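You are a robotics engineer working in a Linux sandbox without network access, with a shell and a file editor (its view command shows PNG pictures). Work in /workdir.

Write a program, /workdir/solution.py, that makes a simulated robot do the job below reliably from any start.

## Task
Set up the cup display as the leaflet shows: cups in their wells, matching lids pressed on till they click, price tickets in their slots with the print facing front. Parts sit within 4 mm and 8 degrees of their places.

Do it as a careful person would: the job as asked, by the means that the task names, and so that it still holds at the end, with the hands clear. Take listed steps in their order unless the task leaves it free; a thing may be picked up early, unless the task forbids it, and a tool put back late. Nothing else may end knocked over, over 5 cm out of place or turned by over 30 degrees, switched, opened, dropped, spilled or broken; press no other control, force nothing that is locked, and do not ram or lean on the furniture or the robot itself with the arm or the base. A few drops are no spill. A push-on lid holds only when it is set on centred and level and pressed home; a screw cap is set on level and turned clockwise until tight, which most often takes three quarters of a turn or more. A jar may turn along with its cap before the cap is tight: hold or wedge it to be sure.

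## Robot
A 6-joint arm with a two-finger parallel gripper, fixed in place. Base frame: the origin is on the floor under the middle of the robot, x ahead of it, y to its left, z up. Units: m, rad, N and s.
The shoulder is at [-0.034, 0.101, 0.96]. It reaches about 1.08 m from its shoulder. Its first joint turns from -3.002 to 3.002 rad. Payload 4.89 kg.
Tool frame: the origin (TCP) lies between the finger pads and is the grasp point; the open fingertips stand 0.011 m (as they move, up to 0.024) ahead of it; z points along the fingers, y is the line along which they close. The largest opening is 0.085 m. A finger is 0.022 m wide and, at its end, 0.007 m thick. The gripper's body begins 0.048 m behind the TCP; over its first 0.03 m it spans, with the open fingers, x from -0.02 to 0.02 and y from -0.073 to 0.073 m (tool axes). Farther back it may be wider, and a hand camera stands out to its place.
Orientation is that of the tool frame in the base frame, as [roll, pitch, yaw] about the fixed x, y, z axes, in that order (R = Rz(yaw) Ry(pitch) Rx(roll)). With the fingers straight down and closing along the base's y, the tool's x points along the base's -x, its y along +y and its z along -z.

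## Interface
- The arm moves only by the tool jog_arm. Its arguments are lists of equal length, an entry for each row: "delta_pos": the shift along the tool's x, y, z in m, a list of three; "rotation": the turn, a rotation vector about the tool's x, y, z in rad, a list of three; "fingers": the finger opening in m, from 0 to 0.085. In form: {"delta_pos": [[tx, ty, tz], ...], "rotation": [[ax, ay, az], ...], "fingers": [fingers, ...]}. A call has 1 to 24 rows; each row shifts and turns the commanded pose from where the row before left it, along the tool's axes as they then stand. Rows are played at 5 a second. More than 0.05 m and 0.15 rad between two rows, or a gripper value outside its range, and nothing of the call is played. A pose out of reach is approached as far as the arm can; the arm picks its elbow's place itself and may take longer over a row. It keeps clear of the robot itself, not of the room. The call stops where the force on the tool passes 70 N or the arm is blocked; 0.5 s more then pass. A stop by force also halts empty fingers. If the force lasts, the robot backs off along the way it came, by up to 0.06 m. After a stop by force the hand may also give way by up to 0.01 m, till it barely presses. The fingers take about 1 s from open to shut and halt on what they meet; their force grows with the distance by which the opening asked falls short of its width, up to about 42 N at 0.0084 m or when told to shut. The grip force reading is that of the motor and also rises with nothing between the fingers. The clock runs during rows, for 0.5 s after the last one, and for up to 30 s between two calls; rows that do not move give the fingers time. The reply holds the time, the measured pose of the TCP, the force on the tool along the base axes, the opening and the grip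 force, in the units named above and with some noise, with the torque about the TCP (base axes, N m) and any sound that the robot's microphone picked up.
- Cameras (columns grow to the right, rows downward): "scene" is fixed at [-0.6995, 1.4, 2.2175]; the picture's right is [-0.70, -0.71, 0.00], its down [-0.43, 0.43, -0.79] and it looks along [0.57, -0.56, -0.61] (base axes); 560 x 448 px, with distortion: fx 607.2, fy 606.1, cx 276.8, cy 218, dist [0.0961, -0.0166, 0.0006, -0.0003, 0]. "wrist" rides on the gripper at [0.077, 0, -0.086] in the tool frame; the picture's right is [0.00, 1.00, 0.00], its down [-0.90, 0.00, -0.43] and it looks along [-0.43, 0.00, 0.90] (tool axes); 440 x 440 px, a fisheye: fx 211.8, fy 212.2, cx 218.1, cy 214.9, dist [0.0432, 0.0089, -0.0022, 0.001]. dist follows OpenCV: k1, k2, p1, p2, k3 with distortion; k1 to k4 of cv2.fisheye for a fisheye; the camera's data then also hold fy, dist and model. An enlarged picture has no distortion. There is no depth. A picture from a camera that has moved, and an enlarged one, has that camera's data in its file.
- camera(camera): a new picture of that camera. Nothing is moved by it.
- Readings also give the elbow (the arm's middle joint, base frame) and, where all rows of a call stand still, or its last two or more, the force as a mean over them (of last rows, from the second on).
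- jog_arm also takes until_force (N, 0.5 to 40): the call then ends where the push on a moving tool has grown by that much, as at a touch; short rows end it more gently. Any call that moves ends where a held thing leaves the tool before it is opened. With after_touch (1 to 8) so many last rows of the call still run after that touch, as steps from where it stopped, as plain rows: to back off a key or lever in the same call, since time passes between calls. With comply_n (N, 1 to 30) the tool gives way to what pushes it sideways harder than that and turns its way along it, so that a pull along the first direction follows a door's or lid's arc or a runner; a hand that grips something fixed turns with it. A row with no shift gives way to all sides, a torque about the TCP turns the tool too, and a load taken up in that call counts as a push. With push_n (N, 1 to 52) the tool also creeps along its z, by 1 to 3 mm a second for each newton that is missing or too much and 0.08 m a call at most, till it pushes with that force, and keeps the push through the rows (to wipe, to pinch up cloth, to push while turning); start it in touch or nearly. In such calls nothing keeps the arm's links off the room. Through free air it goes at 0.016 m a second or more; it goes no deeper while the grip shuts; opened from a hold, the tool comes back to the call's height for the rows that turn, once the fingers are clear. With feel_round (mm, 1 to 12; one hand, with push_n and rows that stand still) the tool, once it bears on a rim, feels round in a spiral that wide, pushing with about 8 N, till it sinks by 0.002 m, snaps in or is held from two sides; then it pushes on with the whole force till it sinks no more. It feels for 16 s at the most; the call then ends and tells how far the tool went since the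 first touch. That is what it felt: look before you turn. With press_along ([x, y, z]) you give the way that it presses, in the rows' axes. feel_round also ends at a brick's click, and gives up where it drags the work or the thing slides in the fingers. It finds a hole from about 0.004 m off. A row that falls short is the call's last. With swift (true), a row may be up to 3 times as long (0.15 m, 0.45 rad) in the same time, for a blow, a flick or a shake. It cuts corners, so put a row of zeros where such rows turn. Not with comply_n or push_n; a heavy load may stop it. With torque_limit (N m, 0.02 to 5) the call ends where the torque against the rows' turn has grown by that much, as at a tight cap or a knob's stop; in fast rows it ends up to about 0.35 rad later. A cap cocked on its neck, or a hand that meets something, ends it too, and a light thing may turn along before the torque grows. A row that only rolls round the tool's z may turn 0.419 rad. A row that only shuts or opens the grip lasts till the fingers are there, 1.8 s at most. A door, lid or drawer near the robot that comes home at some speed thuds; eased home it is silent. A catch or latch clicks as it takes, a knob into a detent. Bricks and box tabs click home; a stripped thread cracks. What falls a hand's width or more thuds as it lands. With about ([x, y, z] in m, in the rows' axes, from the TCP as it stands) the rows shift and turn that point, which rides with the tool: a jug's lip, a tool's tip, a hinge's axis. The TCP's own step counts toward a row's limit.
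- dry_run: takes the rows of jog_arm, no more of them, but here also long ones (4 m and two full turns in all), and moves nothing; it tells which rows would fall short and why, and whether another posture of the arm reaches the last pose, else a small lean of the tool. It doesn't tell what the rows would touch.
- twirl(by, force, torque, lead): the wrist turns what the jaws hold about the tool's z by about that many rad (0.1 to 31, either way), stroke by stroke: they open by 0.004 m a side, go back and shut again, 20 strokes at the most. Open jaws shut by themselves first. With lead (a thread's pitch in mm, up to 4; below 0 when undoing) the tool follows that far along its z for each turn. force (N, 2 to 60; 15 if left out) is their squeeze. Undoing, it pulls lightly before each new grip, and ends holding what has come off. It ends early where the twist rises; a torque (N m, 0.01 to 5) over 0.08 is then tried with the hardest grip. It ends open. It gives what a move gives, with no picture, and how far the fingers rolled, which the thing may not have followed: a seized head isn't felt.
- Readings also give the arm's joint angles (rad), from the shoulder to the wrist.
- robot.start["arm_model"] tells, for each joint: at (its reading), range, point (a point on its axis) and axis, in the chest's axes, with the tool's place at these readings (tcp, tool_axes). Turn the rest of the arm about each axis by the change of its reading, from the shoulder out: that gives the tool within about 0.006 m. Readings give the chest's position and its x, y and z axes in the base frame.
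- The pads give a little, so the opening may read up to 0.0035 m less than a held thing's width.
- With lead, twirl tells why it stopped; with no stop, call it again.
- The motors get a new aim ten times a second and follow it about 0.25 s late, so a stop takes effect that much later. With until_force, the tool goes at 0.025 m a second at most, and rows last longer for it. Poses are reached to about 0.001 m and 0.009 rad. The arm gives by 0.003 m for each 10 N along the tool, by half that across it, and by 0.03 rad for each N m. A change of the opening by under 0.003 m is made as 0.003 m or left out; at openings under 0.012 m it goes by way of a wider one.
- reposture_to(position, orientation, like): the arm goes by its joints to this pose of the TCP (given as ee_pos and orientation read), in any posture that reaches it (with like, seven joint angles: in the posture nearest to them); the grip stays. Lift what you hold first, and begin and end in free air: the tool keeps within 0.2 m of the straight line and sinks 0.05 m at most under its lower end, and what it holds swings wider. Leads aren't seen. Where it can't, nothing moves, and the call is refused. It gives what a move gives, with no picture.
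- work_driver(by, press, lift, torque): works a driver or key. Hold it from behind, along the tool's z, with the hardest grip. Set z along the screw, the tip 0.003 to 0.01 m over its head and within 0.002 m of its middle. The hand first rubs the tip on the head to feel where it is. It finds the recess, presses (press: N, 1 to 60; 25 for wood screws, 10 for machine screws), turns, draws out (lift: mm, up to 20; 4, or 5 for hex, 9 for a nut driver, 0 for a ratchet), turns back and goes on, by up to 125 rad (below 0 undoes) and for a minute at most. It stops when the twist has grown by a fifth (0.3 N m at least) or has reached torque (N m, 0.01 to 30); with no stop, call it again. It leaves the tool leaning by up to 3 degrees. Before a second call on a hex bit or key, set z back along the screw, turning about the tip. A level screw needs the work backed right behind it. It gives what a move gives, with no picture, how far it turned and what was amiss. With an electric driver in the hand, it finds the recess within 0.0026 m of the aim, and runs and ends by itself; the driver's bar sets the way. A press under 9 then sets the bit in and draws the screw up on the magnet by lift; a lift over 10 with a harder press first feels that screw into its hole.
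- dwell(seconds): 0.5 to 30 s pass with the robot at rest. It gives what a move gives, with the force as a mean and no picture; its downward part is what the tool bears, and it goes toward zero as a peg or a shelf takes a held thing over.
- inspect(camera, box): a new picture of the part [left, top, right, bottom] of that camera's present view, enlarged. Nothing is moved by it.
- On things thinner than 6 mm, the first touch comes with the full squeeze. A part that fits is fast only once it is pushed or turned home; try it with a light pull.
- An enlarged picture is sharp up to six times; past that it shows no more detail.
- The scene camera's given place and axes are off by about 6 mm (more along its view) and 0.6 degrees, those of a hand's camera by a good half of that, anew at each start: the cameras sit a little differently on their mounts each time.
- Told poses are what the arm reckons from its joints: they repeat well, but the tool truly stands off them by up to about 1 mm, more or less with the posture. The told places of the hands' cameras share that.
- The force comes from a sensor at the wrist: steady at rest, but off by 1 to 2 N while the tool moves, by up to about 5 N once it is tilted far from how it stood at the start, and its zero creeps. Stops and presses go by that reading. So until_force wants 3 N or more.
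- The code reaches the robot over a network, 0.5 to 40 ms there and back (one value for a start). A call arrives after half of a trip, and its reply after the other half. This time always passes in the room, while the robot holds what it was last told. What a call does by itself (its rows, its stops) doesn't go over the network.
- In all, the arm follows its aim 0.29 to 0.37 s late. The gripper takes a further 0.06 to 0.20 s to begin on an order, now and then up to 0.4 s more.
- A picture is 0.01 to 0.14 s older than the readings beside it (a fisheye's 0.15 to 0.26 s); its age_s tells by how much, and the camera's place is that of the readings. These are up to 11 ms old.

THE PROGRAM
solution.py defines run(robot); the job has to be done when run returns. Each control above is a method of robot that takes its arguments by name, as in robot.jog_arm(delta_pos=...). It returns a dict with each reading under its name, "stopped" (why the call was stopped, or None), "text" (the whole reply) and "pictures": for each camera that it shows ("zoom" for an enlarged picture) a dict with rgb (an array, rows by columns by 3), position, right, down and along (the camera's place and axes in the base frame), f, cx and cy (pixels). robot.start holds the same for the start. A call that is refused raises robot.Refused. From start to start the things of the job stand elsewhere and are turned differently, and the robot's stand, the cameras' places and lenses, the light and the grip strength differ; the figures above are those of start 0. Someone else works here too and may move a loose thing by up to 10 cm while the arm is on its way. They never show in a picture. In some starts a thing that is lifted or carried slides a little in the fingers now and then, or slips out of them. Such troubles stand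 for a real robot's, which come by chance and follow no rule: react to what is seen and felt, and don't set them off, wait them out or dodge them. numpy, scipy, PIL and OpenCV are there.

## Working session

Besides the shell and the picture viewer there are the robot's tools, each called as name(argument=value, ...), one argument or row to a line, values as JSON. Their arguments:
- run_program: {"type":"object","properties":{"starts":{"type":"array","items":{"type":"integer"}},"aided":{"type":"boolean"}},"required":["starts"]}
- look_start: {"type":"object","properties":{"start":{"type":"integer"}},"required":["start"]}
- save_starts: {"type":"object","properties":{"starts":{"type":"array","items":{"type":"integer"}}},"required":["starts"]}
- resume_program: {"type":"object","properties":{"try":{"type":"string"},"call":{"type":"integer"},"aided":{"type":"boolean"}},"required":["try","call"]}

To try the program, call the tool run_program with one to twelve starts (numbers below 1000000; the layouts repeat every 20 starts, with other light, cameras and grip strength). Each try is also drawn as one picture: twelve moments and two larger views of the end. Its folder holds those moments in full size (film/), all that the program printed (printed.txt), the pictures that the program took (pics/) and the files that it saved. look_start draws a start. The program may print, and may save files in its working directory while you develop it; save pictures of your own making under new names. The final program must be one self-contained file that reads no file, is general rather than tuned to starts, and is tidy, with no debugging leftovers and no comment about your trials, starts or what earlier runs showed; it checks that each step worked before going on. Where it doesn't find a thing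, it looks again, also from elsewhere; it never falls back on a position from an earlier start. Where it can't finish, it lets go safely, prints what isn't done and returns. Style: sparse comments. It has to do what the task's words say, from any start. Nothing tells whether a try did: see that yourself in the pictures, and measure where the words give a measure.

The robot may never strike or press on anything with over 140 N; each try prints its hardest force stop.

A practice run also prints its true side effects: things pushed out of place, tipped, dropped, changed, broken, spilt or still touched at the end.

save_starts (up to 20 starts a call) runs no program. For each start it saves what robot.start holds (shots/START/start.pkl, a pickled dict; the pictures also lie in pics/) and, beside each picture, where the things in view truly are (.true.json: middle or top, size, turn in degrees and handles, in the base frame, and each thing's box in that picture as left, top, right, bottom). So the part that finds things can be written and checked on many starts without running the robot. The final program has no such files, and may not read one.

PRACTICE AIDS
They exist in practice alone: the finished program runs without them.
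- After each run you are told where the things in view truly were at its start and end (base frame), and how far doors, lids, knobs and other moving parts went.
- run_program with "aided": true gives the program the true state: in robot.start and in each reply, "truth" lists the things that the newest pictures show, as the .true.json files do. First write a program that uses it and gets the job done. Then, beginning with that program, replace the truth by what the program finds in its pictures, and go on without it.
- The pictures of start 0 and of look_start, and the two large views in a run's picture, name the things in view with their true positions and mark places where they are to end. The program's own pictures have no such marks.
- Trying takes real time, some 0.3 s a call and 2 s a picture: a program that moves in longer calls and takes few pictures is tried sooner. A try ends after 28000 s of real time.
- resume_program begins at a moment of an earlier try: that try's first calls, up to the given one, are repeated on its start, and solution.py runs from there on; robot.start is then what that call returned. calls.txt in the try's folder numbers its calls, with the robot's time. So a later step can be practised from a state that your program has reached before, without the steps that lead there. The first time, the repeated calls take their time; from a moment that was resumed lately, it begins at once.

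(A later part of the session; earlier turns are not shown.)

```bash
cd /workdir && cat src/c_arm.py src/d_table.py
```

```text
def heading_of(R):
    """Splits the hand's axes into a yaw and what is left of the turn from pointing straight down."""
    x, y, z, w = Rotation.from_matrix(R @ FINGERS_DOWN).as_quat()
    yaw = wrap(2 * np.arctan2(z, w))
    return yaw, turn_vector(turn(-UP * yaw) @ R @ FINGERS_DOWN)


def between(a, b, share):
    """A pose on the way from a to b; the wrist never turns through its rear."""
    (yaw_a, lean_a), (yaw_b, lean_b) = heading_of(a.R), heading_of(b.R)
    axes = turn(UP * (yaw_a + share * (yaw_b - yaw_a))) @ turn(lean_a + share * (lean_b - lean_a)) @ FINGERS_DOWN
    return Pose(a.p + share * (b.p - a.p), axes)


class Arm:
    """Moves to absolute poses. Rows count from the commanded pose, which is estimated from the readings."""

    UNSURE = np.diag([0.002] * 3 + [0.005] * 3) ** 2
    SCATTER = np.diag([0.0003] * 3 + [0.0012] * 3) ** 2

    def __init__(self, robot):
        self.robot, self.reply = robot, robot.start
        self.aim, self.doubt = self.pose, self.UNSURE.copy()
        self.fingers = WIDE_OPEN
        self.clicked = False
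        model = robot.start["arm_model"]
        joints = np.array(model["point"]) + robot.start["chest position"]
        across, approach = np.array(model["axis"][1]), np.array(model["axis"][6])
        tcp = np.array(model["tcp"]) + robot.start["chest position"]

        def in_plane(v):
            return np.linalg.norm(v - (v @ across) * across)

        self.shoulder = joints[0]
        self.stretch = in_plane(joints[3] - joints[1]) + in_plane(joints[4] - joints[3])
        self.tool_length = (tcp - joints[5]) @ approach
        wrist = tcp - approach * self.tool_length
        self.wrist_link, self.sidestep = np.linalg.norm(wrist - joints[5]), (wrist - joints[0]) @ across

    @property
    def pose(self):
        return Pose(np.array(self.reply["ee_pos"]), Rotation.from_euler("xyz", self.reply["orientation"]).as_matrix())

    @property
    def opening(self):
        return self.reply["opening"]

    def call(self, control, **arguments):
        try:
            return getattr(self.robot, control)(**arguments)
        except self.robot.Refused as refusal:
            raise Trouble(f"the robot refused: {refusal}") from refusal

    def wrist_joints(self, pose):
        """Where the wrist's three joints stand at this pose, from the hand to the forearm's end."""
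        wrist = pose.p - pose.R[:, 2] * self.tool_length
        x, y, _ = wrist - self.shoulder
        bearing = np.arctan2(y, x) - np.arcsin(self.sidestep / max(np.hypot(x, y), 0.2))
        across = np.array([-np.sin(bearing), np.cos(bearing), 0])
        bend = wrist - self.wrist_link * unit(np.cross(pose.R[:, 2], across))
        return np.array([wrist, bend, bend - self.sidestep * across])

    def reaches(self, pose):
        """Whether the pose leaves some margin to the joints' ends and to the robot's own body."""
        joints = self.wrist_joints(pose)
        wrist, bend, forearm_end = joints - self.shoulder
        yaw, bearing = heading_of(pose.R)[0], np.arctan2(forearm_end[1], forearm_end[0])
        return (np.linalg.norm(wrist[:2]) > 0.25 and np.linalg.norm(forearm_end) < self.stretch - 0.012
                and abs(joints[2, :2]).max() > 0.205 - 0.5 * forearm_end[2]
                and abs(yaw - bearing) < 2.75 and abs(yaw) < 2.9
                and -0.8 < pose.R[:, 2] @ unit(bend - forearm_end) < 0.92)

    def move(self, *goals, fingers=None, step=0.045, rest=0, free=True, **options):
        """Goes through the goals in straight lines. Gives the reason if the move was stopped."""
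        self.fingers = self.fingers if fingers is None else float(np.clip(fingers, 0, WIDE_OPEN))
        path = [self.aim]
        for goal in goals:
            start = path[-1]
            (yaw_a, lean_a), (yaw_b, lean_b) = heading_of(start.R), heading_of(goal.R)
            angle = abs(yaw_b - yaw_a) + np.linalg.norm(lean_b - lean_a)
            count = int(np.ceil(max(np.linalg.norm(goal.p - start.p) / step, angle / 0.14) - 1e-6))
            if count and len(path) > 1:
                path.append(start)  # a still row keeps the corner from being cut
            path += [between(start, goal, (i + 1) / count) for i in range(count)]
        path += [path[-1]] * max(rest, 2 - len(path))
        for first in range(0, len(path) - 1, 24):
            leg = path[first:first + 25]
            steps = [a.inverse @ b for a, b in zip(leg, leg[1:])]
            rows = dict(delta_pos=[row.p.tolist() for row in steps], fingers=[self.fingers] * len(steps),
                        rotation=[turn_vector(row.R).tolist() for row in steps])
            # Sent to a pose out of reach, the arm may swing into another posture.
            if goals and "would fall short" in self.call("dry_run", **rows):
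                self._note_arrival(leg[0], free=False)
                raise Trouble("the way is out of the arm's reach")
            self.reply = self.call("jog_arm", **rows, **options)
            self.clicked |= any(sound in str(self.reply.get("heard")) for sound in ("snap", "click"))
            if self.reply["stopped"]:
                self._note_stop(leg, "until_force" in options)
                return self.reply["stopped"]
            if "out of reach" in self.reply["text"]:
                self._note_stop(leg, False)
                raise Trouble("the arm fell short")
        self._note_arrival(path[-1], free)
        return None

    def _note_stop(self, leg, expected):
        way = leg[-1].p - leg[0].p
        if expected and np.linalg.norm(way) > 1e-4:
            way = unit(way)
            on_line = leg[0].p + way * ((self.pose.p - leg[0].p) @ way)
            if np.linalg.norm(on_line - self.pose.p) < 0.002 and np.allclose(leg[0].R, leg[-1].R, atol=0.003):
                self.aim = Pose(on_line, leg[-1].R)
                self.doubt[:3, :3] += np.outer(way, way) * 0.002 ** 2
                return
        self.aim, self.doubt = self.pose, self.UNSURE.copy()

    def _note_arrival(self, goal, free):
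        carry = np.eye(6)
        carry[:3, 3:] = np.cross(np.eye(3), goal.p - self.aim.p).T
        self.doubt = carry @ self.doubt @ carry.T + self.SCATTER * 0.01
        self.aim = goal
        if free:
            error = goal.twist_to(self.pose)
            if error @ np.linalg.solve(self.doubt + self.SCATTER, error) > 30:
                self.doubt += self.UNSURE
            gain = self.doubt @ np.linalg.inv(self.doubt + self.SCATTER)
            self.aim, self.doubt = goal.nudged(gain @ error), (np.eye(6) - gain) @ self.doubt

    def centre_over(self, goal, tolerance=0.0005):
        """Corrects the tool's place in free air until it stands over the goal."""
        for _ in range(2):
            error = (goal.p - self.pose.p) * [1, 1, 0]
            if np.linalg.norm(error) < tolerance or self.move(self.aim.shifted(0.8 * error), rest=1):
                break

    def feel(self, shift, force, step=0.002):
        """Moves until it meets this force; says whether it did."""
        return bool(self.move(self.aim.shifted(shift), step=step, until_force=force, free=False))

    def grip(self, opening, rows=3):
        self.move(fingers=opening, rest=rows, free=False)

    def rise(self, height):
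        self.move(self.aim.shifted(UP * height), step=0.012, rest=2)


@dataclass
class Block:
    """An obstacle: a rounded oblong standing on the board. A loose one may have been moved since it was seen."""
    pose: Pose
    half: tuple
    radius: float
    top: float
    loose: bool = False

    def distance(self, points):
        local = abs(self.pose.inverse(points)[..., :2]) - self.half
        return np.linalg.norm(np.maximum(local, 0), axis=-1) + np.minimum(local.max(-1), 0) - self.radius

    def solid(self, bottom):
        x, y = self.half
        return self.pose(corners((-x, x), (-y, y), np.array([bottom, self.top]) - self.pose.p[2]))

    def screens(self, point, eye):
        """Whether it stands between the eye and a point that is beside it and lower."""
        nearer = point + 0.003 * unit(eye - point)
        return point[2] < self.top and 0 < self.distance(nearer) < self.distance(point) - 0.0003


@dataclass
class Grasp:
    hand: Pose
    in_hand: Pose
    width: float
    by_edges: bool
    touches_down: bool
    cost: float
    goal: Pose = None
    final: bool = False

    @property
    def thin(self):
        return self.width == TICKET[0]

    @property
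    def wide(self):
        """The opening on the way down to the part."""
        return self.width + (0.010 if self.by_edges else 0.012 if self.thin else 0.014)

    @property
    def slack(self):
        """The opening that lets the part go."""
        return self.width + (0.0045 if self.thin else 0.008 if self.by_edges else 0.012)

    @property
    def tight(self):
        """The opening asked while holding; a ticket's edges get only a light squeeze."""
        return max(self.width - (0.004 if self.by_edges else 0.008), 0)

    def holds_at(self, opening):
        return self.tight + 0.001 < opening < self.width + (0.0012 if self.thin else 0.004)


class Table:
    """What is known of the things on the table, and where the hand has room among them."""

    def __init__(self, arm):
        self.arm = arm
        self.stand = self.origin = None
        self.cups, self.lids, self.tickets = ([Part(kind, i) for i in range(6)] for kind in ("cup", "lid", "ticket"))
        self.parts = self.cups + self.lids + self.tickets
        self.clutter = []

    @property
    def board(self):
        return USUAL_BOARD_HEIGHT if self.stand is None else self.stand.p[2]

    @property
    def facing(self):
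        """The heading that looks square at the stand from the robot's side."""
        return wrap(2 * self.stand.yaw) / 2

    @property
    def empty_wells(self):
        return [cup.index for cup in self.cups if not cup.placed]

    @property
    def held(self):
        return next((part for part in self.parts if part.in_hand is not None), None)

    def move_stand(self, stand):
        for part in self.parts:
            if part.placed:
                part.pose = stand @ self.stand.inverse @ part.pose
        self.stand = stand
        if not any(part.home for part in self.parts):
            self.origin = upright(stand.p, self.facing)

    def place_of(self, part):
        if part.kind == "ticket":
            return self.stand @ upright([SLOT_X, row_y(part.index), LOWER_TIER - SLOT_DEPTH + part.height / 2])
        cup = self.cups[part.index]
        well = self.stand @ upright([0, row_y(part.index), UPPER_TIER - WELL_DEPTH + cup.height / 2])
        if part.kind == "cup":
            return well
        rim = (cup.pose or well)(UP * cup.height / 2)
        return Pose(np.r_[rim[:2], well.p[2] + cup.height / 2 + LID_ABOVE_RIM - LID_HEIGHT / 2], self.stand.R)

    def in_place(self, part, pose):
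        place = self.place_of(part)
        error = place.twist_to(pose)
        angle = np.linalg.norm(error[3:]) if part.kind == "ticket" else pose.tilt
        return np.linalg.norm(error[:3]) < 0.003 and angle < np.radians(6)

    def fixtures(self):
        """The stand's two tiers, then the rack."""
        tiers = [Block(self.stand @ upright([(a + b) / 2, 0, 0]), ((b - a) / 2, HALF_LENGTH), 0, self.board + top)
                 for a, b, top in ((FRONT, STEP_X, LOWER_TIER), (STEP_X, BACK, UPPER_TIER))]
        rack = [Block(upright(ticket.home.p, ticket.home.yaw), (RACK_HALF_WIDTH, 0.042), 0, self.board + RACK_TOP)
                for ticket in self.tickets if ticket.home]
        return tiers + rack

    def level_at(self, point):
        return max([self.board] + [block.top for block in self.fixtures() if block.distance(point) < -0.003])

    def on_stand(self, point):
        return any(tier.distance(point) < 0 for tier in self.fixtures()[:2])

    def blocks(self, skip=None):
        if self.stand is None:
            return []
        leaflet = Block(self.origin @ upright([0.3, 0, 0]), (0.15, 0.19), 0, self.board + 0.28)
        blocks = self.fixtures() + [leaflet] + self.clutter
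        for part in self.parts:
            if part.pose is None or part is skip or part.in_hand is not None:
                continue
            points = part.pose(part.points)
            top = points[:, 2].max()
            if part.kind != "ticket" and abs(part.pose.R[2, 2]) > 0.98:
                blocks.append(Block(upright(part.pose.p), (0, 0), part.radius, top, not part.placed))
            else:
                centre, size, angle = cv2.minAreaRect(points[:, :2].astype(np.float32))
                blocks.append(Block(upright([*centre, 0], np.radians(angle)), np.array(size) / 2, 0, top))
        return blocks

    def bulk(self, hand, opening):
        """Points all over the hand and the wrist's joints at this pose."""
        joints = self.arm.wrist_joints(hand)[:, None] + np.vstack([ring(0.065, -0.03, 8), -0.068 * UP])
        return np.vstack([hand(hand_cloud(round(opening * 1000))), joints.reshape(-1, 3)])

    def allows(self, hand):
        """Whether the arm reaches this pose within the work area, and so keeps off the walls."""
        sideways = self.origin.inverse(self.bulk(hand, WIDE_OPEN))[:, 1]
        return self.arm.reaches(hand) and abs(sideways).max() < WORK_HALF_WIDTH

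    def room(self, hand, opening, blocks, ground=np.inf):
        """The least sideways room round the hand as it comes down to this pose; -1 where it cannot get there."""
        points = self.bulk(hand, opening)
        fingers = hand.inverse(points)[:, 2] > -0.04
        if (points[:, 2] < min(self.board, ground) + np.where(fingers, -0.002, 0.008)).any():
            return -1
        if not (self.allows(hand) and self.arm.reaches(hand.shifted(UP * 0.06))):
            return -1
        lowest = points[:, 2].min()
        return min([0.05] + [block.distance(points[points[:, 2] < block.top + 0.003]).min() for block in blocks
                             if block.top + 0.003 > lowest and block.distance(hand.p) < 0.45])

    def safe_height(self, start, goal, fingers):
        """How high the TCP has to be for the hand and its load to pass over everything on the way."""
        load = self.held.in_hand(self.held.points) if self.held else np.zeros((0, 3))
        angle = abs(heading_of(goal.R)[0] - heading_of(start.R)[0]) + np.linalg.norm(turn_vector(start.R.T @ goal.R))
        count = 1 + int(np.ceil(np.linalg.norm(goal.p - start.p) / 0.02 + angle / 0.2))
        way = [between(start, goal, share) for share in np.linspace(0, 1, count)]
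        points = np.vstack([cloud - UP * pose.p[2] for pose in way for cloud in (
            self.bulk(pose, self.arm.opening)[::2], self.bulk(pose, fingers)[1::2], pose(load))])
        heights = [self.board - points[:, 2].min()]
        for block in self.blocks():
            near = block.distance(points) < (0.11 if block.loose else 0.02)
            heights.append(block.top - points[near, 2].min(initial=np.inf))
        return max(heights) + 0.013

    def route(self, start, goal, fingers):
        """The waypoints that lead up, across above everything near the way, and down to the goal."""
        straight = np.linalg.norm((goal.p - start.p)[:2]) < 0.004 and np.allclose(goal.R, start.R, atol=0.05)
        height = 0 if straight else self.safe_height(start, goal, fingers)
        return [pose.shifted(UP * max(height - pose.p[2], 0)) for pose in (start, goal)] + [goal]

    def in_the_open(self, pose):
        """A pose abreast of this one, high before the stand, where the hand can turn freely."""
        sideways = np.clip(self.origin.inverse(pose.p)[1], -0.3, 0.3)
        return Pose(self.origin([-0.1, sideways, 0.22]), hand_axes(heading_of(pose.R)[0]))

    def travel(self, goal, fingers=None):
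        """Takes the hand to the goal; by way of the open where the direct route is not allowed."""
        arm, start = self.arm, self.arm.aim
        fingers = arm.fingers if fingers is None or self.held else fingers
        way = self.route(start, goal, fingers)
        crossing = [between(*way[:2], share) for share in np.linspace(0, 1, 9)]
        if self.origin and np.linalg.norm(start.twist_to(goal)) > 0.06 and not all(map(self.allows, crossing)):
            stops = [start, self.in_the_open(start), self.in_the_open(goal), goal]
            way = [pose for a, b in zip(stops, stops[1:]) for pose in self.route(a, b, fingers)]
        stop = None
        if fingers != arm.fingers and way[0].p[2] > start.p[2] + 0.002:
            stop = arm.move(way[0], step=0.03)
        stop = stop or arm.move(*way, fingers=fingers, rest=2, step=0.035 if self.held else 0.045)
        if stop:
            raise Trouble(f"the way was cut short: {stop}")

    def holds(self, part, pose):
        """Where a part can be held: its frame, the closing line, width, point between the pads, depth and cost."""
        if part.kind != "ticket":
            axis = pose.R[:, 2]
            spots = [(0, 2 * part.radius, 0.0025, 0)]
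            if part.kind == "cup":
                spots = [(part.height / 2, 2 * part.radius, 0.017, 0), (part.height / 2, 2 * part.radius, 0.011, 1),
                         (-0.005, (1 + FOOT_SHARE) * part.radius, 0.004, 3)]
            for across in ring(1, 0, 36) @ self.stand.R.T:
                if abs(across @ axis) < 0.1:
                    across = unit(across - (across @ axis) * axis)
                    frame = Pose(pose.p, np.stack([across, np.cross(axis, across), axis], 1))
                    yield from ((frame, across, width, pose(UP * z), depth, cost) for z, width, depth, cost in spots)
            return
        for sign in (1, -1):
            if part.stands_on_edge(pose):
                for depth, cost in ((0.012, 0), (0.008, 0.4)):
                    yield pose, sign * pose.R[:, 0], TICKET[0], pose(UP * part.height / 2), depth, cost
            for line, along in ((1, 2), (2, 1)):
                for offset in (-0.01, 0, 0.01) if abs(pose.R[2, line]) < 0.4 else ():
                    point = pose.p + offset * pose.R[:, along]
                    yield pose, sign * pose.R[:, line], TICKET[line], point, 0.008, 4 + 20 * abs(offset)

    def grasps(self, part, pose):
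        bottom = max(pose(part.points)[:, 2].min(), part.floor)
        for frame, across, width, point, depth, cost in self.holds(part, pose):
            by_edges = part.kind == "ticket" and width > TICKET[0]
            down = unit(across * across[2] - UP)
            side = np.cross(across, down)
            clear = point[2] - bottom - width / 2 * abs(across[2])
            for lean in LEANS:
                x, z = np.cos(lean) * side + np.sin(lean) * down, np.cos(lean) * down - np.sin(lean) * side
                spare = clear - (0 if by_edges else 0.002) - PAD_HALF_WIDTH * abs(x[2])
                cornered = spare < (0 if by_edges else -0.002)
                if cornered:
                    tip = point - UP * clear + x * PAD_HALF_WIDTH * np.sign(x[2]) * (abs(lean) > 0.05)
                else:
                    tip = point + z * min(depth, spare / -z[2])
                hand = Pose(tip - z * tip_reach(width), np.stack([x, across, z], 1))
                touches_down = cornered or by_edges and spare < -z[2] * depth
                yield Grasp(hand, hand.inverse @ frame, width, by_edges, touches_down, cost)

    def best_grasp(self, part, goals, heading, least_room, missed):
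        """The grasp and goal with room round the hand at both ends that need the least turning and leaning."""
        def effort(hand, wanted):
            yaw, lean = np.arctan2(-hand.R[0, 1], hand.R[1, 1]), np.arccos(np.clip(-hand.R[2, 2], -1, 1))
            return 0.3 * abs(wrap(yaw - wanted)) + 0.3 * (abs(yaw) > 1.8) + 2 * lean * (1 + lean)

        def strain(hand, opening, blocks, least):
            room = self.room(hand, opening, blocks, bottom)
            return 150 * max(0.01 - room, 0) + 1000 * max(0.002 - room, 0) if room > least else np.inf

        blocks = self.blocks(part)
        bottom = part.pose(part.points)[:, 2].min()
        beside = [block for block in blocks if block.top > bottom + 0.002]
        usual = self.facing - np.pi / 2
        grasps = [replace(grasp, cost=grasp.cost + effort(grasp.hand, usual if heading is None else heading))
                  for grasp in self.grasps(part, part.pose)
                  if all(np.linalg.norm(turn_vector(axes.T @ grasp.hand.R)) > 0.28 for axes in missed)]
        best, best_cost = None, np.inf
        for grasp in sorted(grasps, key=lambda grasp: grasp.cost):
            if grasp.cost >= best_cost:
                break
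            cost = grasp.cost + strain(grasp.hand, grasp.wide, beside, least_room)
            for goal in goals:
                hand = goal @ grasp.in_hand.inverse
                total = cost + effort(hand, usual)
                if total < best_cost:
                    total += strain(hand, grasp.slack, blocks, -0.001)
                    if total < best_cost:
                        best, best_cost = replace(grasp, goal=goal), total
        return best

    def free_spots(self, part):
        """Places on the board that cups or lids have left, the roomiest and nearest first."""
        blocks = self.blocks(part)
        spots = [np.r_[other.home.p[:2], self.board] for other in self.cups + self.lids if other.home]
        rooms = [min(block.distance(spot) for block in blocks) for spot in spots]
        scores = [min(room, 0.07) - 0.1 * np.linalg.norm(spot[:2]) for room, spot in zip(rooms, spots)]
        return [spots[i] for i in np.argsort(scores)[::-1] if rooms[i] > part.radius + 0.008][:5]

    def stages(self, part):
        """Where a part may be brought next, best first: its place, or a free spot to lie more handily."""
        place = self.place_of(part)
        if part.kind != "ticket":
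            yield True, [place, place @ upright(np.zeros(3), np.pi)]
        elif part.pose.R[2, 0] < 0.5:
            yield True, [place]
        blocks = self.blocks(part)
        if part.kind == "ticket":
            print_up, toppling, print_down = (turn([0, angle, 0]) for angle in (np.pi / 2, 0.2, -np.pi / 2))
            ways = [[print_up], [toppling, toppling @ turn([np.pi, 0, 0])], [print_down]]
        else:
            lying = 1.46 if part.kind == "cup" else np.pi / 2
            ways = [[turn([angle, 0, 0]) for angle in angles] for angles in ([0], [lying, -lying], [np.pi])]
        for attitudes in ways:
            goals = [part.resting(spot, turn(UP * yaw) @ axes) for spot in self.free_spots(part)
                     for yaw in np.arange(8) * np.pi / 4 for axes in attitudes]
            yield False, [goal for goal in goals if abs(goal.R[2, 2]) > 0.5 or self.can_raise(goal, blocks)]

    def can_raise(self, pose, blocks):
        """Whether a hand that leans far over has room to take a lying part, so as to turn it up."""
        top = np.arctan2(pose.R[1, 2], pose.R[0, 2])
        print_down = pose.R[2, 0] > 0.5
        ways = [hand_axes(top, 0.75), hand_axes(top + np.pi, 0.75)] if print_down else [hand_axes(top, -1.0)]
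        return any(self.room(Pose(pose.p - axes[:, 2] * 0.035, axes), 0.06, blocks) > 0.015 for axes in ways)

    def plan(self, part, heading, least_room, missed):
        """The next grasp of the part; none with the hand turned as in one that has missed."""
        for final, goals in self.stages(part):
            grasp = self.best_grasp(part, goals, heading, least_room, missed) if goals else None
            if grasp:
                return replace(grasp, final=final)
        raise Trouble("the hand has no room to take it")

    def parking(self, part, opening):
        """A pose in which the held part can be put down."""
        blocks, axes = self.blocks(), (self.arm.pose @ part.in_hand).R
        poses = [part.home] if part.kind == "ticket" and part.home else []
        poses += [part.resting(spot, turn(UP * yaw) @ axes)
                  for yaw, spot in product((0, np.pi / 2, -np.pi / 2), self.free_spots(part))]
        for pose in poses:
            if self.room(pose @ part.in_hand.inverse, opening, blocks) > 0:
                return pose
        raise Trouble("there is no room to put it down")
```

```bash
cd /workdir && cat src/f_job.py src/z_debug.py; cat dev.py replay.py ed.py build.sh
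```

```text
# By kind: how deep a part goes in, the force that tells of a touch, the step of the search, and how short it may stop.
SEATING = {"cup": (WELL_DEPTH, 3, (0.0012, 0.0012), 0.0025),
           "lid": (LID_HEIGHT - LID_ABOVE_RIM, 3, (0.001, 0.001), 0.002),
           "ticket": (SLOT_DEPTH, 4, (0.0005, 0.0008), 0.003)}
SEARCH = [(0, 0), (1, 0), (-1, 0), (0, 0), (0, 1), (0, -1), (1.4, 1.4), (-1.4, -1.4), (1.4, -1.4), (-1.4, 1.4)]


class Job:
    def __init__(self, robot):
        self.arm = Arm(robot)
        self.table = Table(self.arm)
        self.scout = Scout(self.table)
        self.grasp = None
        self.failures = Counter()

    def pick(self, part, least_room):
        """Takes the part up, unless it turns out to be in its place already; says whether it did."""
        table, heading, searched, replanned, missed = self.table, None, False, False, []
        for _ in range(8):
            if part.pose is None:
                self.scout.search(part)
                searched = True
                if table.in_place(part, part.pose):
                    return False
            planned = table.plan(part, heading, least_room, missed)
            rise = self.approach(part, planned)
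            if not self.scout.confirm(part, searched):
                part.forget()
                continue
            heading = heading_of(planned.hand.R)[0]
            self.grasp = table.plan(part, heading, least_room, missed)
            change = planned.hand.twist_to(self.grasp.hand)
            if np.linalg.norm(change[:3]) > 0.006 or np.linalg.norm(change[3:]) > 0.15:
                if not replanned:
                    replanned = True
                    continue
                rise = self.approach(part, self.grasp)
            if self.close_on(self.grasp, rise):
                middle = self.arm.pose.inverse(part.pose.p)
                part.in_hand = Pose(middle * [1, 0, 1], self.grasp.in_hand.R)
                part.floor, part.snapped = -np.inf, False
                return True
            self.arm.move(self.grasp.hand.shifted(UP * rise), step=0.012)
            point = part.pose.p
            part.forget()
            searched, replanned = self.scout.locate(part, point), False
            unmoved = searched and np.linalg.norm(part.pose.p - point) < 0.005
            missed = missed + [self.grasp.hand.R] if unmoved else []
        raise Trouble("it could not be taken")

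    def approach(self, part, grasp):
        """Brings the open hand over the grasp; gives how far above it."""
        hand, opening = grasp.hand, grasp.wide + 0.016
        rise = max(0.06 if part.height < 0.02 else 0.045, self.table.safe_height(hand, hand, opening) - hand.p[2])
        self.table.travel(hand.shifted(UP * rise), opening)
        return rise

    def close_on(self, grasp, rise):
        """Comes down round the part and shuts the fingers; says whether they hold it."""
        arm, hand = self.arm, grasp.hand
        arm.move(hand.shifted(UP * (rise - 0.008)), fingers=grasp.wide, step=0.004)
        if arm.move(hand.shifted(UP * 0.007 * grasp.touches_down), step=0.005, until_force=5):
            return False
        if grasp.touches_down:
            arm.feel(-UP * 0.013, 3, step=0.001)
            arm.move(arm.aim.shifted(hand.R[2, 2] * UP * (tip_reach(grasp.wide) - tip_reach(grasp.width))), rest=1)
        elif np.linalg.norm(arm.pose.p - hand.p) > 0.0009:
            arm.move(hand, rest=1)
        arm.grip(grasp.tight, rows=4)
        if grasp.holds_at(arm.opening):
            return True
        arm.grip(grasp.wide)
        return False

    def carry(self, part, pose):
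        self.table.travel(pose @ part.in_hand.inverse)

    def weigh_grip(self, part):
        """Measures how the held part lies in the hand; gives the view and whether the measure can be trusted."""
        hand = self.arm.pose
        part.pose = hand @ part.in_hand
        if not self.grasp.holds_at(self.arm.opening):
            raise Trouble("it has left the fingers")
        view = self.scout.zoom(part.pose.p, 0.05)
        if self.grasp.thin:
            shift = ticket_shift(view, part.pose)
            pose = part.pose if shift is None else part.pose @ upright(shift)
            trusted = shift is not None and abs(shift[1]) < 0.0013
        else:
            roll = 0.02 if self.grasp.by_edges else 0.005
            fit = fit_outline(part, part.pose, [view], (0.001, 0.0007, 0.0007, 0.01, 0.015, roll), hand.R)
            loose = fit_outline(part, part.pose, [view], (0.005, 0.0007, 0.005, 0.02, 0.2, roll), hand.R,
                                reaches=(16, 12, 8, 5, 3, 2, 2))
            fit = loose if loose.support > fit.support + 0.08 else fit
            pose, trusted = fit.pose if fit.support > 0.4 else part.pose, True
        part.in_hand, part.pose = hand.inverse @ pose, pose
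        return view, trusted

    def square_up(self, part):
        """Stands a ticket that has slid in the fingers on the tier before its slot, and grips it afresh."""
        arm, table = self.arm, self.table
        part.in_hand = self.grasp.in_hand
        standing = table.place_of(part).shifted(table.stand.R @ [-0.009, 0, SLOT_DEPTH])
        hand = standing @ part.in_hand.inverse
        self.carry(part, standing.shifted(UP * 0.016))
        if not arm.feel(-UP * 0.026, 3):
            raise Trouble("it meets nothing")
        above = hand.shifted(UP * max(arm.aim.p[2] - hand.p[2] - 0.004, 0))
        arm.move(above, fingers=self.grasp.slack, rest=2, free=False)
        arm.move(hand, step=0.002, until_force=4)
        arm.grip(self.grasp.tight)

    def sink(self, part, goal, depth, force):
        """Lowers the held part from this far above the goal; gives how far short of it the part stopped."""
        arm = self.arm
        above = goal.shifted(UP * depth) @ part.in_hand.inverse
        if self.table.room(goal @ part.in_hand.inverse, self.grasp.slack, self.table.blocks()) < -0.002:
            raise Trouble("the hand has no room to put it in")
        over = Pose(np.r_[above.p[:2], arm.aim.p[2]], above.R)
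        if not arm.move(over) and not arm.move(above, step=0.004, until_force=force):
            arm.centre_over(above)
            if not arm.feel(-UP * (depth + 0.006), force):
                if part.kind == "lid":
                    self.table.cups[part.index].forget()
                raise Trouble("it meets nothing")
        if not self.grasp.holds_at(arm.opening):
            raise Trouble("it has left the fingers")
        return (arm.pose @ part.in_hand).p[2] - goal.p[2]

    def insert(self, part):
        table, arm = self.table, self.arm
        depth, force, step, slack = SEATING[part.kind]
        turned = table.place_of(part).inverse @ self.grasp.goal
        stand_checks = 2

        def hover():
            self.carry(part, (table.place_of(part) @ turned).shifted(UP * (depth + 0.016)))
            return self.weigh_grip(part)

        for count, offset in enumerate(SEARCH[:4] if self.grasp.by_edges else SEARCH):
            view, trusted = hover()
            if stand_checks and not self.scout.sees_stand(view):
                stand_checks -= 1
                self.scout.find_stand()
                view, trusted = hover()
            if self.grasp.thin and (not trusted or count == 3):
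                self.square_up(part)
                hover()
            arm.clicked = False
            goal = (table.place_of(part) @ turned).shifted(table.stand.R @ np.r_[np.multiply(offset, step), 0])
            if self.sink(part, goal, depth + 0.003, force) < slack:
                break
            arm.rise(0.008)
        else:
            raise Trouble("it does not go in")
        if part.kind == "lid":
            resting = arm.aim
            arm.feel(-UP * 0.009, 16, step=0.0015)
            arm.move(resting.shifted(-UP * 0.001), rest=1, free=False)
        self.let_go(part)
        part.snapped = arm.clicked

    def let_go(self, part):
        part.pose, part.in_hand = self.arm.pose @ part.in_hand, None
        self.arm.grip(self.grasp.slack)
        self.arm.rise(0.04)

    def set_down(self, part, pose):
        self.carry(part, pose.shifted(UP * 0.025))
        self.weigh_grip(part)
        self.carry(part, pose.shifted(UP * 0.02))
        self.arm.feel(-UP * 0.035, 3)
        self.let_go(part)

    def press_home(self, lid):
        """Presses on a lid with the fingertips, unless it has clicked already."""
        arm, table = self.arm, self.table
        top = lid.pose(UP * LID_HEIGHT / 2)
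        hand = Pose(top + UP * (tip_reach(0.02) + 0.004), hand_axes(table.facing - np.pi / 2))
        for force in (22, 28):
            if not lid.snapped:
                table.travel(hand.shifted(UP * 0.015), 0.02)
                arm.clicked = False
                arm.move(hand, step=0.01)
                arm.feel(-UP * 0.022, force)
                arm.move(hand.shifted(UP * 0.03), step=0.012, rest=1)
                lid.snapped = arm.clicked
        if not lid.snapped:
            raise Trouble("it does not click")

    def straighten(self, ticket):
        """Pinches a ticket that leans in its slot, pushes it home and lets it go upright."""
        arm, table = self.arm, self.table
        top = table.place_of(ticket)(UP * ticket.height / 2)
        hand = Pose(top + UP * (tip_reach(TICKET[0]) - 0.008), hand_axes(table.facing - np.pi / 2))
        table.travel(hand.shifted(UP * 0.02), 0.014)
        arm.centre_over(hand)
        if not arm.move(arm.aim.shifted(-UP * 0.02), step=0.003, until_force=4):
            arm.grip(0)
            arm.feel(-UP * 0.01, 4)
            arm.grip(0.0065)
        arm.rise(0.04)

    def check(self, part):
        for tries_left in (2, 1, 0):
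            if part.kind == "ticket":
                view = self.scout.front_view(row_y(part.index), 0.05)
            else:
                view = self.scout.zoom(self.table.place_of(part).p, 0.045)
            if not self.scout.seated(part, view):
                break
            if part.kind != "ticket" or not self.scout.leans(part, view):
                return
            if tries_left:
                self.straighten(part)
        part.forget()
        raise Trouble("it does not sit in its place")

    def install(self, part, least_room):
        for _ in range(5):
            if not self.pick(part, least_room):
                break
            if self.grasp.final:
                self.insert(part)
                self.check(part)
                break
            self.set_down(part, self.grasp.goal)
            if part.kind == "ticket":
                part.forget()
        else:
            raise Trouble("it does not come to lie within the hand's reach")
        if part.kind == "lid":
            self.press_home(part)
        part.placed = True

    def free_hand(self):
        """Puts down what the hand still holds, and clears the fingers."""
        arm, part = self.arm, self.table.held
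        if part is None:
            return
        if self.grasp.holds_at(arm.opening):
            with suppress(Trouble):
                arm.rise(0.02)
                self.set_down(part, self.table.parking(part, self.grasp.slack))
        if self.table.held:
            if self.grasp.holds_at(arm.opening):
                with suppress(Trouble):
                    arm.feel(-UP * (arm.aim.p[2] - self.table.board + BOARD_THICKNESS), 3, step=0.005)
            self.let_go(part)
        part.forget()

    def pending(self, parts):
        return [part for part in reversed(parts) if not part.placed and self.failures[part] < 8
                and (part.kind != "lid" or self.table.cups[part.index].placed)]

    def complete(self, parts):
        """Works through the parts. One that has fallen comes next; one that is hemmed in waits for the others."""
        fallen = None
        while self.pending(parts):
            part = min(self.pending(parts), key=lambda part: (part is not fallen, self.failures[part]))
            self.grasp = fallen = None
            if self.failures[part]:
                part.forget()
            try:
                self.install(part, 0.002 if self.failures[part] < 3 else -0.002)
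            except SETBACKS as trouble:
                print(f"{part.name}: {trouble}")
                self.failures[part] += 1
                fallen = self.table.held
                self.free_hand()

    def review(self):
        """Looks the display over from the front, and forgets what is no longer in place."""
        table = self.table
        for pair in ((0, 1), (2, 3), (4, 5)):
            middle = np.mean([row_y(i) for i in pair])
            view = self.scout.front_view(middle, 0.09)
            if not self.scout.sees_stand(view):
                self.scout.find_stand()
                view = self.scout.front_view(middle, 0.09)
            for part in table.lids + table.tickets:
                if part.index in pair and part.placed and not self.scout.seated(part, view):
                    part.forget()

    def work(self):
        table = self.table
        self.scout.survey()
        for reviews_left in (2, 1, 0):
            for parts in (table.cups, table.lids, table.tickets):
                self.complete(parts)
            if reviews_left:
                self.review()
            if not self.pending(table.parts):
                break

    def withdraw(self):
        self.free_hand()
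        point = self.arm.aim.p if self.table.stand is None else self.table.stand([-0.15, 0, 0.25])
        self.table.travel(Pose(point, hand_axes(0)), WIDE_OPEN)


def run(robot):
    job = Job(robot)
    for step in (job.work, job.withdraw):
        try:
            step()
        except SETBACKS as trouble:
            print(f"Stopped: {trouble}")
    missing = [part.name for part in job.table.parts if not part.placed]
    print("Not done: " + ", ".join(missing) if missing else "The display is set up.")


import pickle as _pk, time as _tm, os as _os, traceback as _tb
np.set_printoptions(precision=2, suppress=True, linewidth=200)
_REC = []
_LINES = []
def _log(*a): _LINES.append(' '.join(str(x) for x in a))
_print = print
def print(*a):
    _log('>>', *a); _print(' '.join(str(x) for x in a)[:110])
class _Rec:
    def __init__(s, r): s._r = r; s.start = r.start; s.Refused = r.Refused; _REC.append(('start', {}, dict(r.start)))
    def __getattr__(s, n):
        f = getattr(s._r, n)
        def g(**kw):
            rep = f(**kw)
            if n == 'dry_run':
                if 'would fall short' not in rep: return rep
                _log('   ! dry', len(_REC) - 1, rep['text'][:200])
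            _REC.append((n, kw, dict(rep)))
            if rep.get('stopped') and 'as much as was asked' not in rep['stopped'] or rep.get('heard'):
                _log('   !', len(_REC) - 1, rep.get('t'), rep.get('ee_pos'), (rep.get('stopped') or '')[:60], rep.get('heard'))
            return rep
        return g
def _wrap(cls, name, fmt, before=lambda *a: None):
    f = getattr(cls, name)
    def g(self, *a, **k):
        pre = before(self, *a); n = len(_FITS)
        r = f(self, *a, **k)
        try: _log('  [%d %.0fs] %s' % (len(_REC) - 1, self.arm.reply['t'], name), fmt(self, r, pre, _FITS[n:], *a))
        except Exception as e: _log('  logerr', name, repr(e))
        return r
    setattr(cls, name, g)
_FITS = []
_fo = fit_outline
def fit_outline(*a, **k):
    f = _fo(*a, **k); _FITS.append(f); return f
_fp = fit_part
def fit_part(*a, **k):
    n = len(_FITS); f = _fp(*a, **k); _FITS[n:] = [f]; return f
_fs = fit_stand
def fit_stand(*a, **k):
    r = _fs(*a, **k); len(a[0]) > 1 and _log('     fit_stand', _ps(r[0]), 'sup %.2f' % r[2]); return r
def _tw(a, b): t = a.twist_to(b); return '%s %s' % (t[:3] * 1e3, np.degrees(t[3:]).round(1))
def _ps(p): return None if p is None else '%s %s' % (p.p * 1e3, np.degrees(turn_vector(p.R)).round(1))
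def _sup(F): return [round(float(f.support), 2) for f in F]
_wrap(Scout, 'survey', lambda s, r, pre, F: '%s mount %s white %s\n' % (_ps(s.table.stand), s.mount * 1e3, s.white * 100) + ' '.join('%s:%s' % (p.name[0] + p.kind[0], None if p.pose is None else (p.pose.p[:2] * 1e3).round().astype(int)) for p in s.table.parts) + ' clutter %s' % [((b.pose.p[:2] * 1e3).round().tolist(), round(b.radius * 1e3)) for b in s.table.clutter])
_wrap(Scout, 'confirm', lambda s, r, pre, F, p, t: '%s %s sup %s %s' % (p.name, r, _sup(F), _ps(F[-1].pose)))
_wrap(Scout, 'search', lambda s, r, pre, F, p: '%s %s' % (p.name, _ps(p.pose)))
_wrap(Scout, 'locate', lambda s, r, pre, F, p, pt: '%s at %s %s sup %s %s' % (p.name, pt * 1e3, r, _sup(F), _ps(p.pose)))
_wrap(Scout, 'sees_stand', lambda s, r, pre, F, v: r)
_wrap(Job, 'pick', lambda s, r, pre, F, p, lr: '%s w %.4f f %.0f yaw %.0f lean %.0f final %s in_hand %s' % (p.name, s.arm.opening, s.arm.reply['finger_force'], np.degrees(heading_of(s.arm.pose.R)[0]), -np.degrees(heading_of(s.arm.pose.R)[1][1]), s.grasp and s.grasp.final, _ps(p.in_hand)))
_wrap(Job, 'close_on', lambda s, r, pre, F, g, rise: '%s w %.4f rise %.0f' % (r, s.arm.opening, rise * 1e3))
_wrap(Job, 'weigh_grip', lambda s, r, pre, F, p: '%s w %.4f sup %s change %s' % (r[1], s.arm.opening, _sup(F), _tw(pre, p.in_hand)), lambda s, p: p.in_hand)
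_wrap(Job, 'sink', lambda s, r, pre, F, p, g, *a: 'short %.1f off %s F %s' % (r * 1e3, ((s.arm.pose @ p.in_hand).p - s.table.place_of(p).p)[:2] * 1e3, s.arm.reply['contact_force']))
_wrap(Job, 'square_up', lambda s, r, pre, F, p: 'w %.4f' % s.arm.opening)
_wrap(Job, 'set_down', lambda s, r, pre, F, p, g: _ps(g))
_wrap(Job, 'press_home', lambda s, r, pre, F, p: '%s calls %d' % (p.snapped, len(_REC) - pre), lambda s, p: len(_REC))
_wrap(Scout, 'seated', lambda s, r, pre, F, p, v: '%s %s sup %.2f %s' % (p.name, r, F[-1].support, _tw(s.table.place_of(p), F[-1].pose)))
_wrap(Table, 'in_the_open', lambda s, r, pre, F, p: 'DETOUR %s' % _ps(p))
_wrap(Scout, 'leans', lambda s, r, pre, F, p, v: '%s %.2f' % (r, 1e3 * np.diff(v.project(np.array([q(UP * p.height / 2) for q in (s.table.place_of(p), p.pose)]))[:, 1])[0] / v.scale(p.pose.p)))
_wrap(Job, 'straighten', lambda s, r, pre, F, p: 'calls %d' % (len(_REC) - pre), lambda s, p: len(_REC))
_run = run
def run(robot):
    t = _tm.process_time()
    try: _run(_Rec(robot))
    except Exception: _log(_tb.format_exc()); raise
    finally:
        _log('cpu %.1f s' % (_tm.process_time() - t))
        open('log.txt', 'w').write('\n'.join(_LINES) + '\n')
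        _pk.dump(_REC, open('rec.pkl', 'wb'))

_so = support_of
def support_of(*a):
    n = len(_FITS); r = _so(*a); _FITS[n:] = [Fit(a[1], -r, 1)]; return r
_DROP = {'ticket': 0, 'lid': 0, 'cup': 0}
_TIP = 0
_ASIDE = {'ticket': 0, 'lid': 0, 'cup': 0}
_carry = Job.carry
def _carry2(self, part, pose):
    arm, table = self.arm, self.table
    if not hasattr(self, 'rng'):
        self.rng = np.random.default_rng(int(np.asarray(arm.robot.start['pictures']['wrist']['rgb']).sum())); self.dropped = set()
    if part not in self.dropped:
        self.dropped.add(part)
        if self.rng.random() < _ASIDE[part.kind]:
            spots = [(0.105, 0.30), (0.11, -0.30), (-0.05, 0.445), (0.10, 0.38), (-0.12, -0.45), (0.10, -0.22)]
            x, y = spots[self.rng.integers(len(spots))]
            g = table.origin([x, y, 0]) + UP * (part.height / 2 + 0.012)
            for yaw in (0, np.pi / 2, -np.pi / 2):
                goal = Pose(g, turn(UP * yaw) @ (arm.pose @ part.in_hand).R)
                if table.allows(goal @ part.in_hand.inverse):
                    _carry(self, part, goal); arm.feel(-UP * 0.035, 3); self.let_go(part); part.pose = part.home
                    raise Trouble('INJECTED aside at %s' % (g * 1e3))
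        if self.rng.random() < _DROP[part.kind]:
            goal, start = pose @ part.in_hand.inverse, arm.aim
            height = table.safe_height(start, goal, arm.fingers)
            a, b = [p.shifted(UP * max(height - p.p[2], 0)) for p in (start, goal)]
            s, tight = self.rng.uniform(-0.2, 0.9), arm.fingers
            if s < 0: arm.move(between(start, a, (s + 0.5) / 0.5), step=0.035)
            else: arm.move(a, between(a, b, s), step=0.035)
            arm.move(*([a] if s < 0 else []), between(a, b, min(max(s, 0) + 0.3, 1)), fingers=self.grasp.slack + 0.008, step=0.035, rest=2)
            arm.grip(tight)
            raise Trouble('INJECTED drop at %.2f' % s)
    _carry(self, part, pose)
Job.carry = _carry2

_let_go = Job.let_go
def _let_go2(self, part):
    arm = self.arm
    if _TIP and part.kind == 'ticket' and self.grasp.thin and self.grasp.final and not hasattr(part, 'tipped') and self.rng.random() < _TIP:
        part.tipped = True
        part.pose, part.in_hand = arm.pose @ part.in_hand, None
        side, far = self.rng.choice([-1, 1]), self.rng.uniform(0, 0.0009)
        home = arm.aim
        arm.move(home.shifted(np.array([-side * far, 0, 0.001])), rest=2, free=False); arm.feel(-UP * 0.004, 3)
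        arm.grip(0.012)
        arm.move(home.shifted(UP * 0.009), rest=1); arm.move(home.shifted(np.array([side * 0.0075, 0, 0.009])), step=0.002, rest=2); arm.rise(0.04)
        _log('   TIPPED', side, far)
        return
    _let_go(self, part)
Job.let_go = _let_go2
import re,glob,os,importlib,sys,numpy as np,cv2
from rec import load
from pv import pic,sheet
src=''.join(open(f).read() for f in sorted(glob.glob('/workdir/src/[a-y]_*.py')))
exec(compile(src,'sol','exec'),globals())
np.set_printoptions(precision=2,suppress=True,linewidth=200)
def log(run):
    f=f'/workdir/runs/{run}/log.txt'
    return open(f if os.path.exists(f) else f'/workdir/runs/{run}/printed.txt').read().splitlines()
def nums(s): return np.array(s.split(),float)
def pose_of(a,b): return Pose(nums(a)/1e3,turn(np.radians(nums(b))))
def calib(run,R=None):
    for l in log(run):
        m=re.search(r'survey \[(.*?)\] \[(.*?)\] mount \[(.*?)\] (?:hue|white \[(.*?)\])',l)
        if m:
            cal=[pose_of(m.group(1),m.group(2)),nums(m.group(3))/1e3,np.ones(3)]
            if m.group(4): cal[2]=nums(m.group(4))/100
            else:
                R=R or load(run); ins=[i for i,r in enumerate(R) if r[0]=='inspect']
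                cal[2]=white_of([view_at(R,i,cal) for i in (ins[3:7] if run<'010' else ins[:5])],cal[0])
            return cal
def hand_at(R,i):
    r=R[i][2]
    while 'ee_pos' not in r: i-=1; r=R[i][2]
    return Pose(np.array(r['ee_pos']),Rotation.from_euler('xyz',r['orientation']).as_matrix()),r['opening']
def view_at(R,i,cal):
    h,o=hand_at(R,i); return View(pic(R,i),cal[1],h,o,cal[2])
def held(run,kind='ticket'):
    out=[];last=None
    for l in log(run):
        m=re.search(r'pick (\w+) (\w+) .* in_hand \[(.*?)\] \[(.*?)\]',l)
        if m: last=(Part(m.group(2),COLOURS.index(m.group(1))),pose_of(m.group(3),m.group(4)))
        m=re.search(r'\[(\d+) \d+s\] weigh_grip',l)
        if m and last:
            if last[0].kind==kind: out.append((int(m.group(1)),)+last)
            last=None
    return out
def runs(pat): return [os.path.basename(d) for d in sorted(glob.glob('/workdir/runs/'+pat))]
PAL=np.uint8([[255,255,0],[255,0,0],[0,200,0],[255,128,0],[0,80,255],[170,0,255],[60,60,60]])
def painted(v): return PAL[v.labels]
class FakeRobot:
    Refused=RuntimeError
    def __init__(s,R): s.start=R[0][2]
def fake_job(R,cal):
    job=Job(FakeRobot(R)); job.table.stand=cal[0]; job.table.origin=upright(cal[0].p,job.table.facing); job.scout.mount=cal[1]; job.scout.white=cal[2]; return job
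import sys,os,numpy as np,cv2,pickle
from rec import load
from pv import pic,sheet
class Stop(BaseException): pass
class Robot:
    class Refused(Exception): pass
    def __init__(s,R,stop): s.R=R; s.start=R[0][2]; s.i=0; s.stop=stop
    def __getattr__(s,n):
        def g(**kw):
            if s.i>=s.stop: raise Stop()
            if n=='dry_run' and s.R[s.i+1][0]!=n: return {}
            s.i+=1
            assert s.R[s.i][0]==n,(s.i,n,s.R[s.i][0])
            return s.R[s.i][2]
        return g
def state(run,stop):
    """the job's data after call stop, from the run's own program, put into the present code"""
    f=f'/workdir/tmp/state_{run}_{stop}.pkl'
    R=load(run)
    if not os.path.exists(f):
        ns={'__name__':'old'}; import types; m=types.ModuleType('old'); sys.modules['old']=m; ns=m.__dict__
        exec(compile(open(f'/workdir/runs/{run}/solution.py').read(),'old','exec'),ns); ns['_print']=lambda *a:None
        job=ns['Job'](Robot(R,stop))
        try: job.work()
        except Stop: pass
        P=lambda p: None if p is None else (p.p,p.R)
        t=job.table
        d=dict(stand=P(t.stand),origin=P(t.origin),mount=job.scout.mount,white=job.scout.white,
               parts=[(P(p.pose),P(p.home),p.last_seen,P(p.in_hand),p.floor,p.placed) for p in t.parts],
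               clutter=[(P(b.pose),b.half,b.radius,b.top,b.loose) for b in t.clutter])
        pickle.dump(d,open(f,'wb'))
    d=pickle.load(open(f,'rb'))
    import dev as D
    Q=lambda p: None if p is None else D.Pose(*p)
    job=D.Job(D.FakeRobot(R)); t=job.table; t.stand=Q(d['stand']); t.origin=Q(d['origin']); job.scout.mount=d['mount']; job.scout.white=d['white']
    for p,s in zip(t.parts,d['parts']): p.pose,p.home,p.last_seen,p.in_hand,p.floor,p.placed=Q(s[0]),Q(s[1]),s[2],Q(s[3]),s[4],s[5]
    t.clutter=[D.Block(Q(b[0]),*b[1:]) for b in d['clutter']]
    return job,R,[t.stand,d['mount'],d['white']]
import os; os.chdir('/workdir')
H,V,A,T,S,J,Z=['src/%s.py'%n for n in 'a_head b_vision c_arm d_table e_scout f_job z_debug'.split()]
def sub(f,a,b,n=1):
    s=open(f).read(); assert s.count(a)>=1,(f,a); open(f,'w').write(s.replace(a,b) if n==0 else s.replace(a,b,n))
def between(f,a,b,new):
    s=open(f).read(); i=s.index(a); j=s.index(b,i); open(f,'w').write(s[:i]+new+s[j:])
#!/bin/bash
cd /workdir
if [ "$1" = final ]; then cat src/[a-y]_*.py > solution.py; else cat src/[a-z]_*.py > solution.py; fi
python3 -c "import solution"
```

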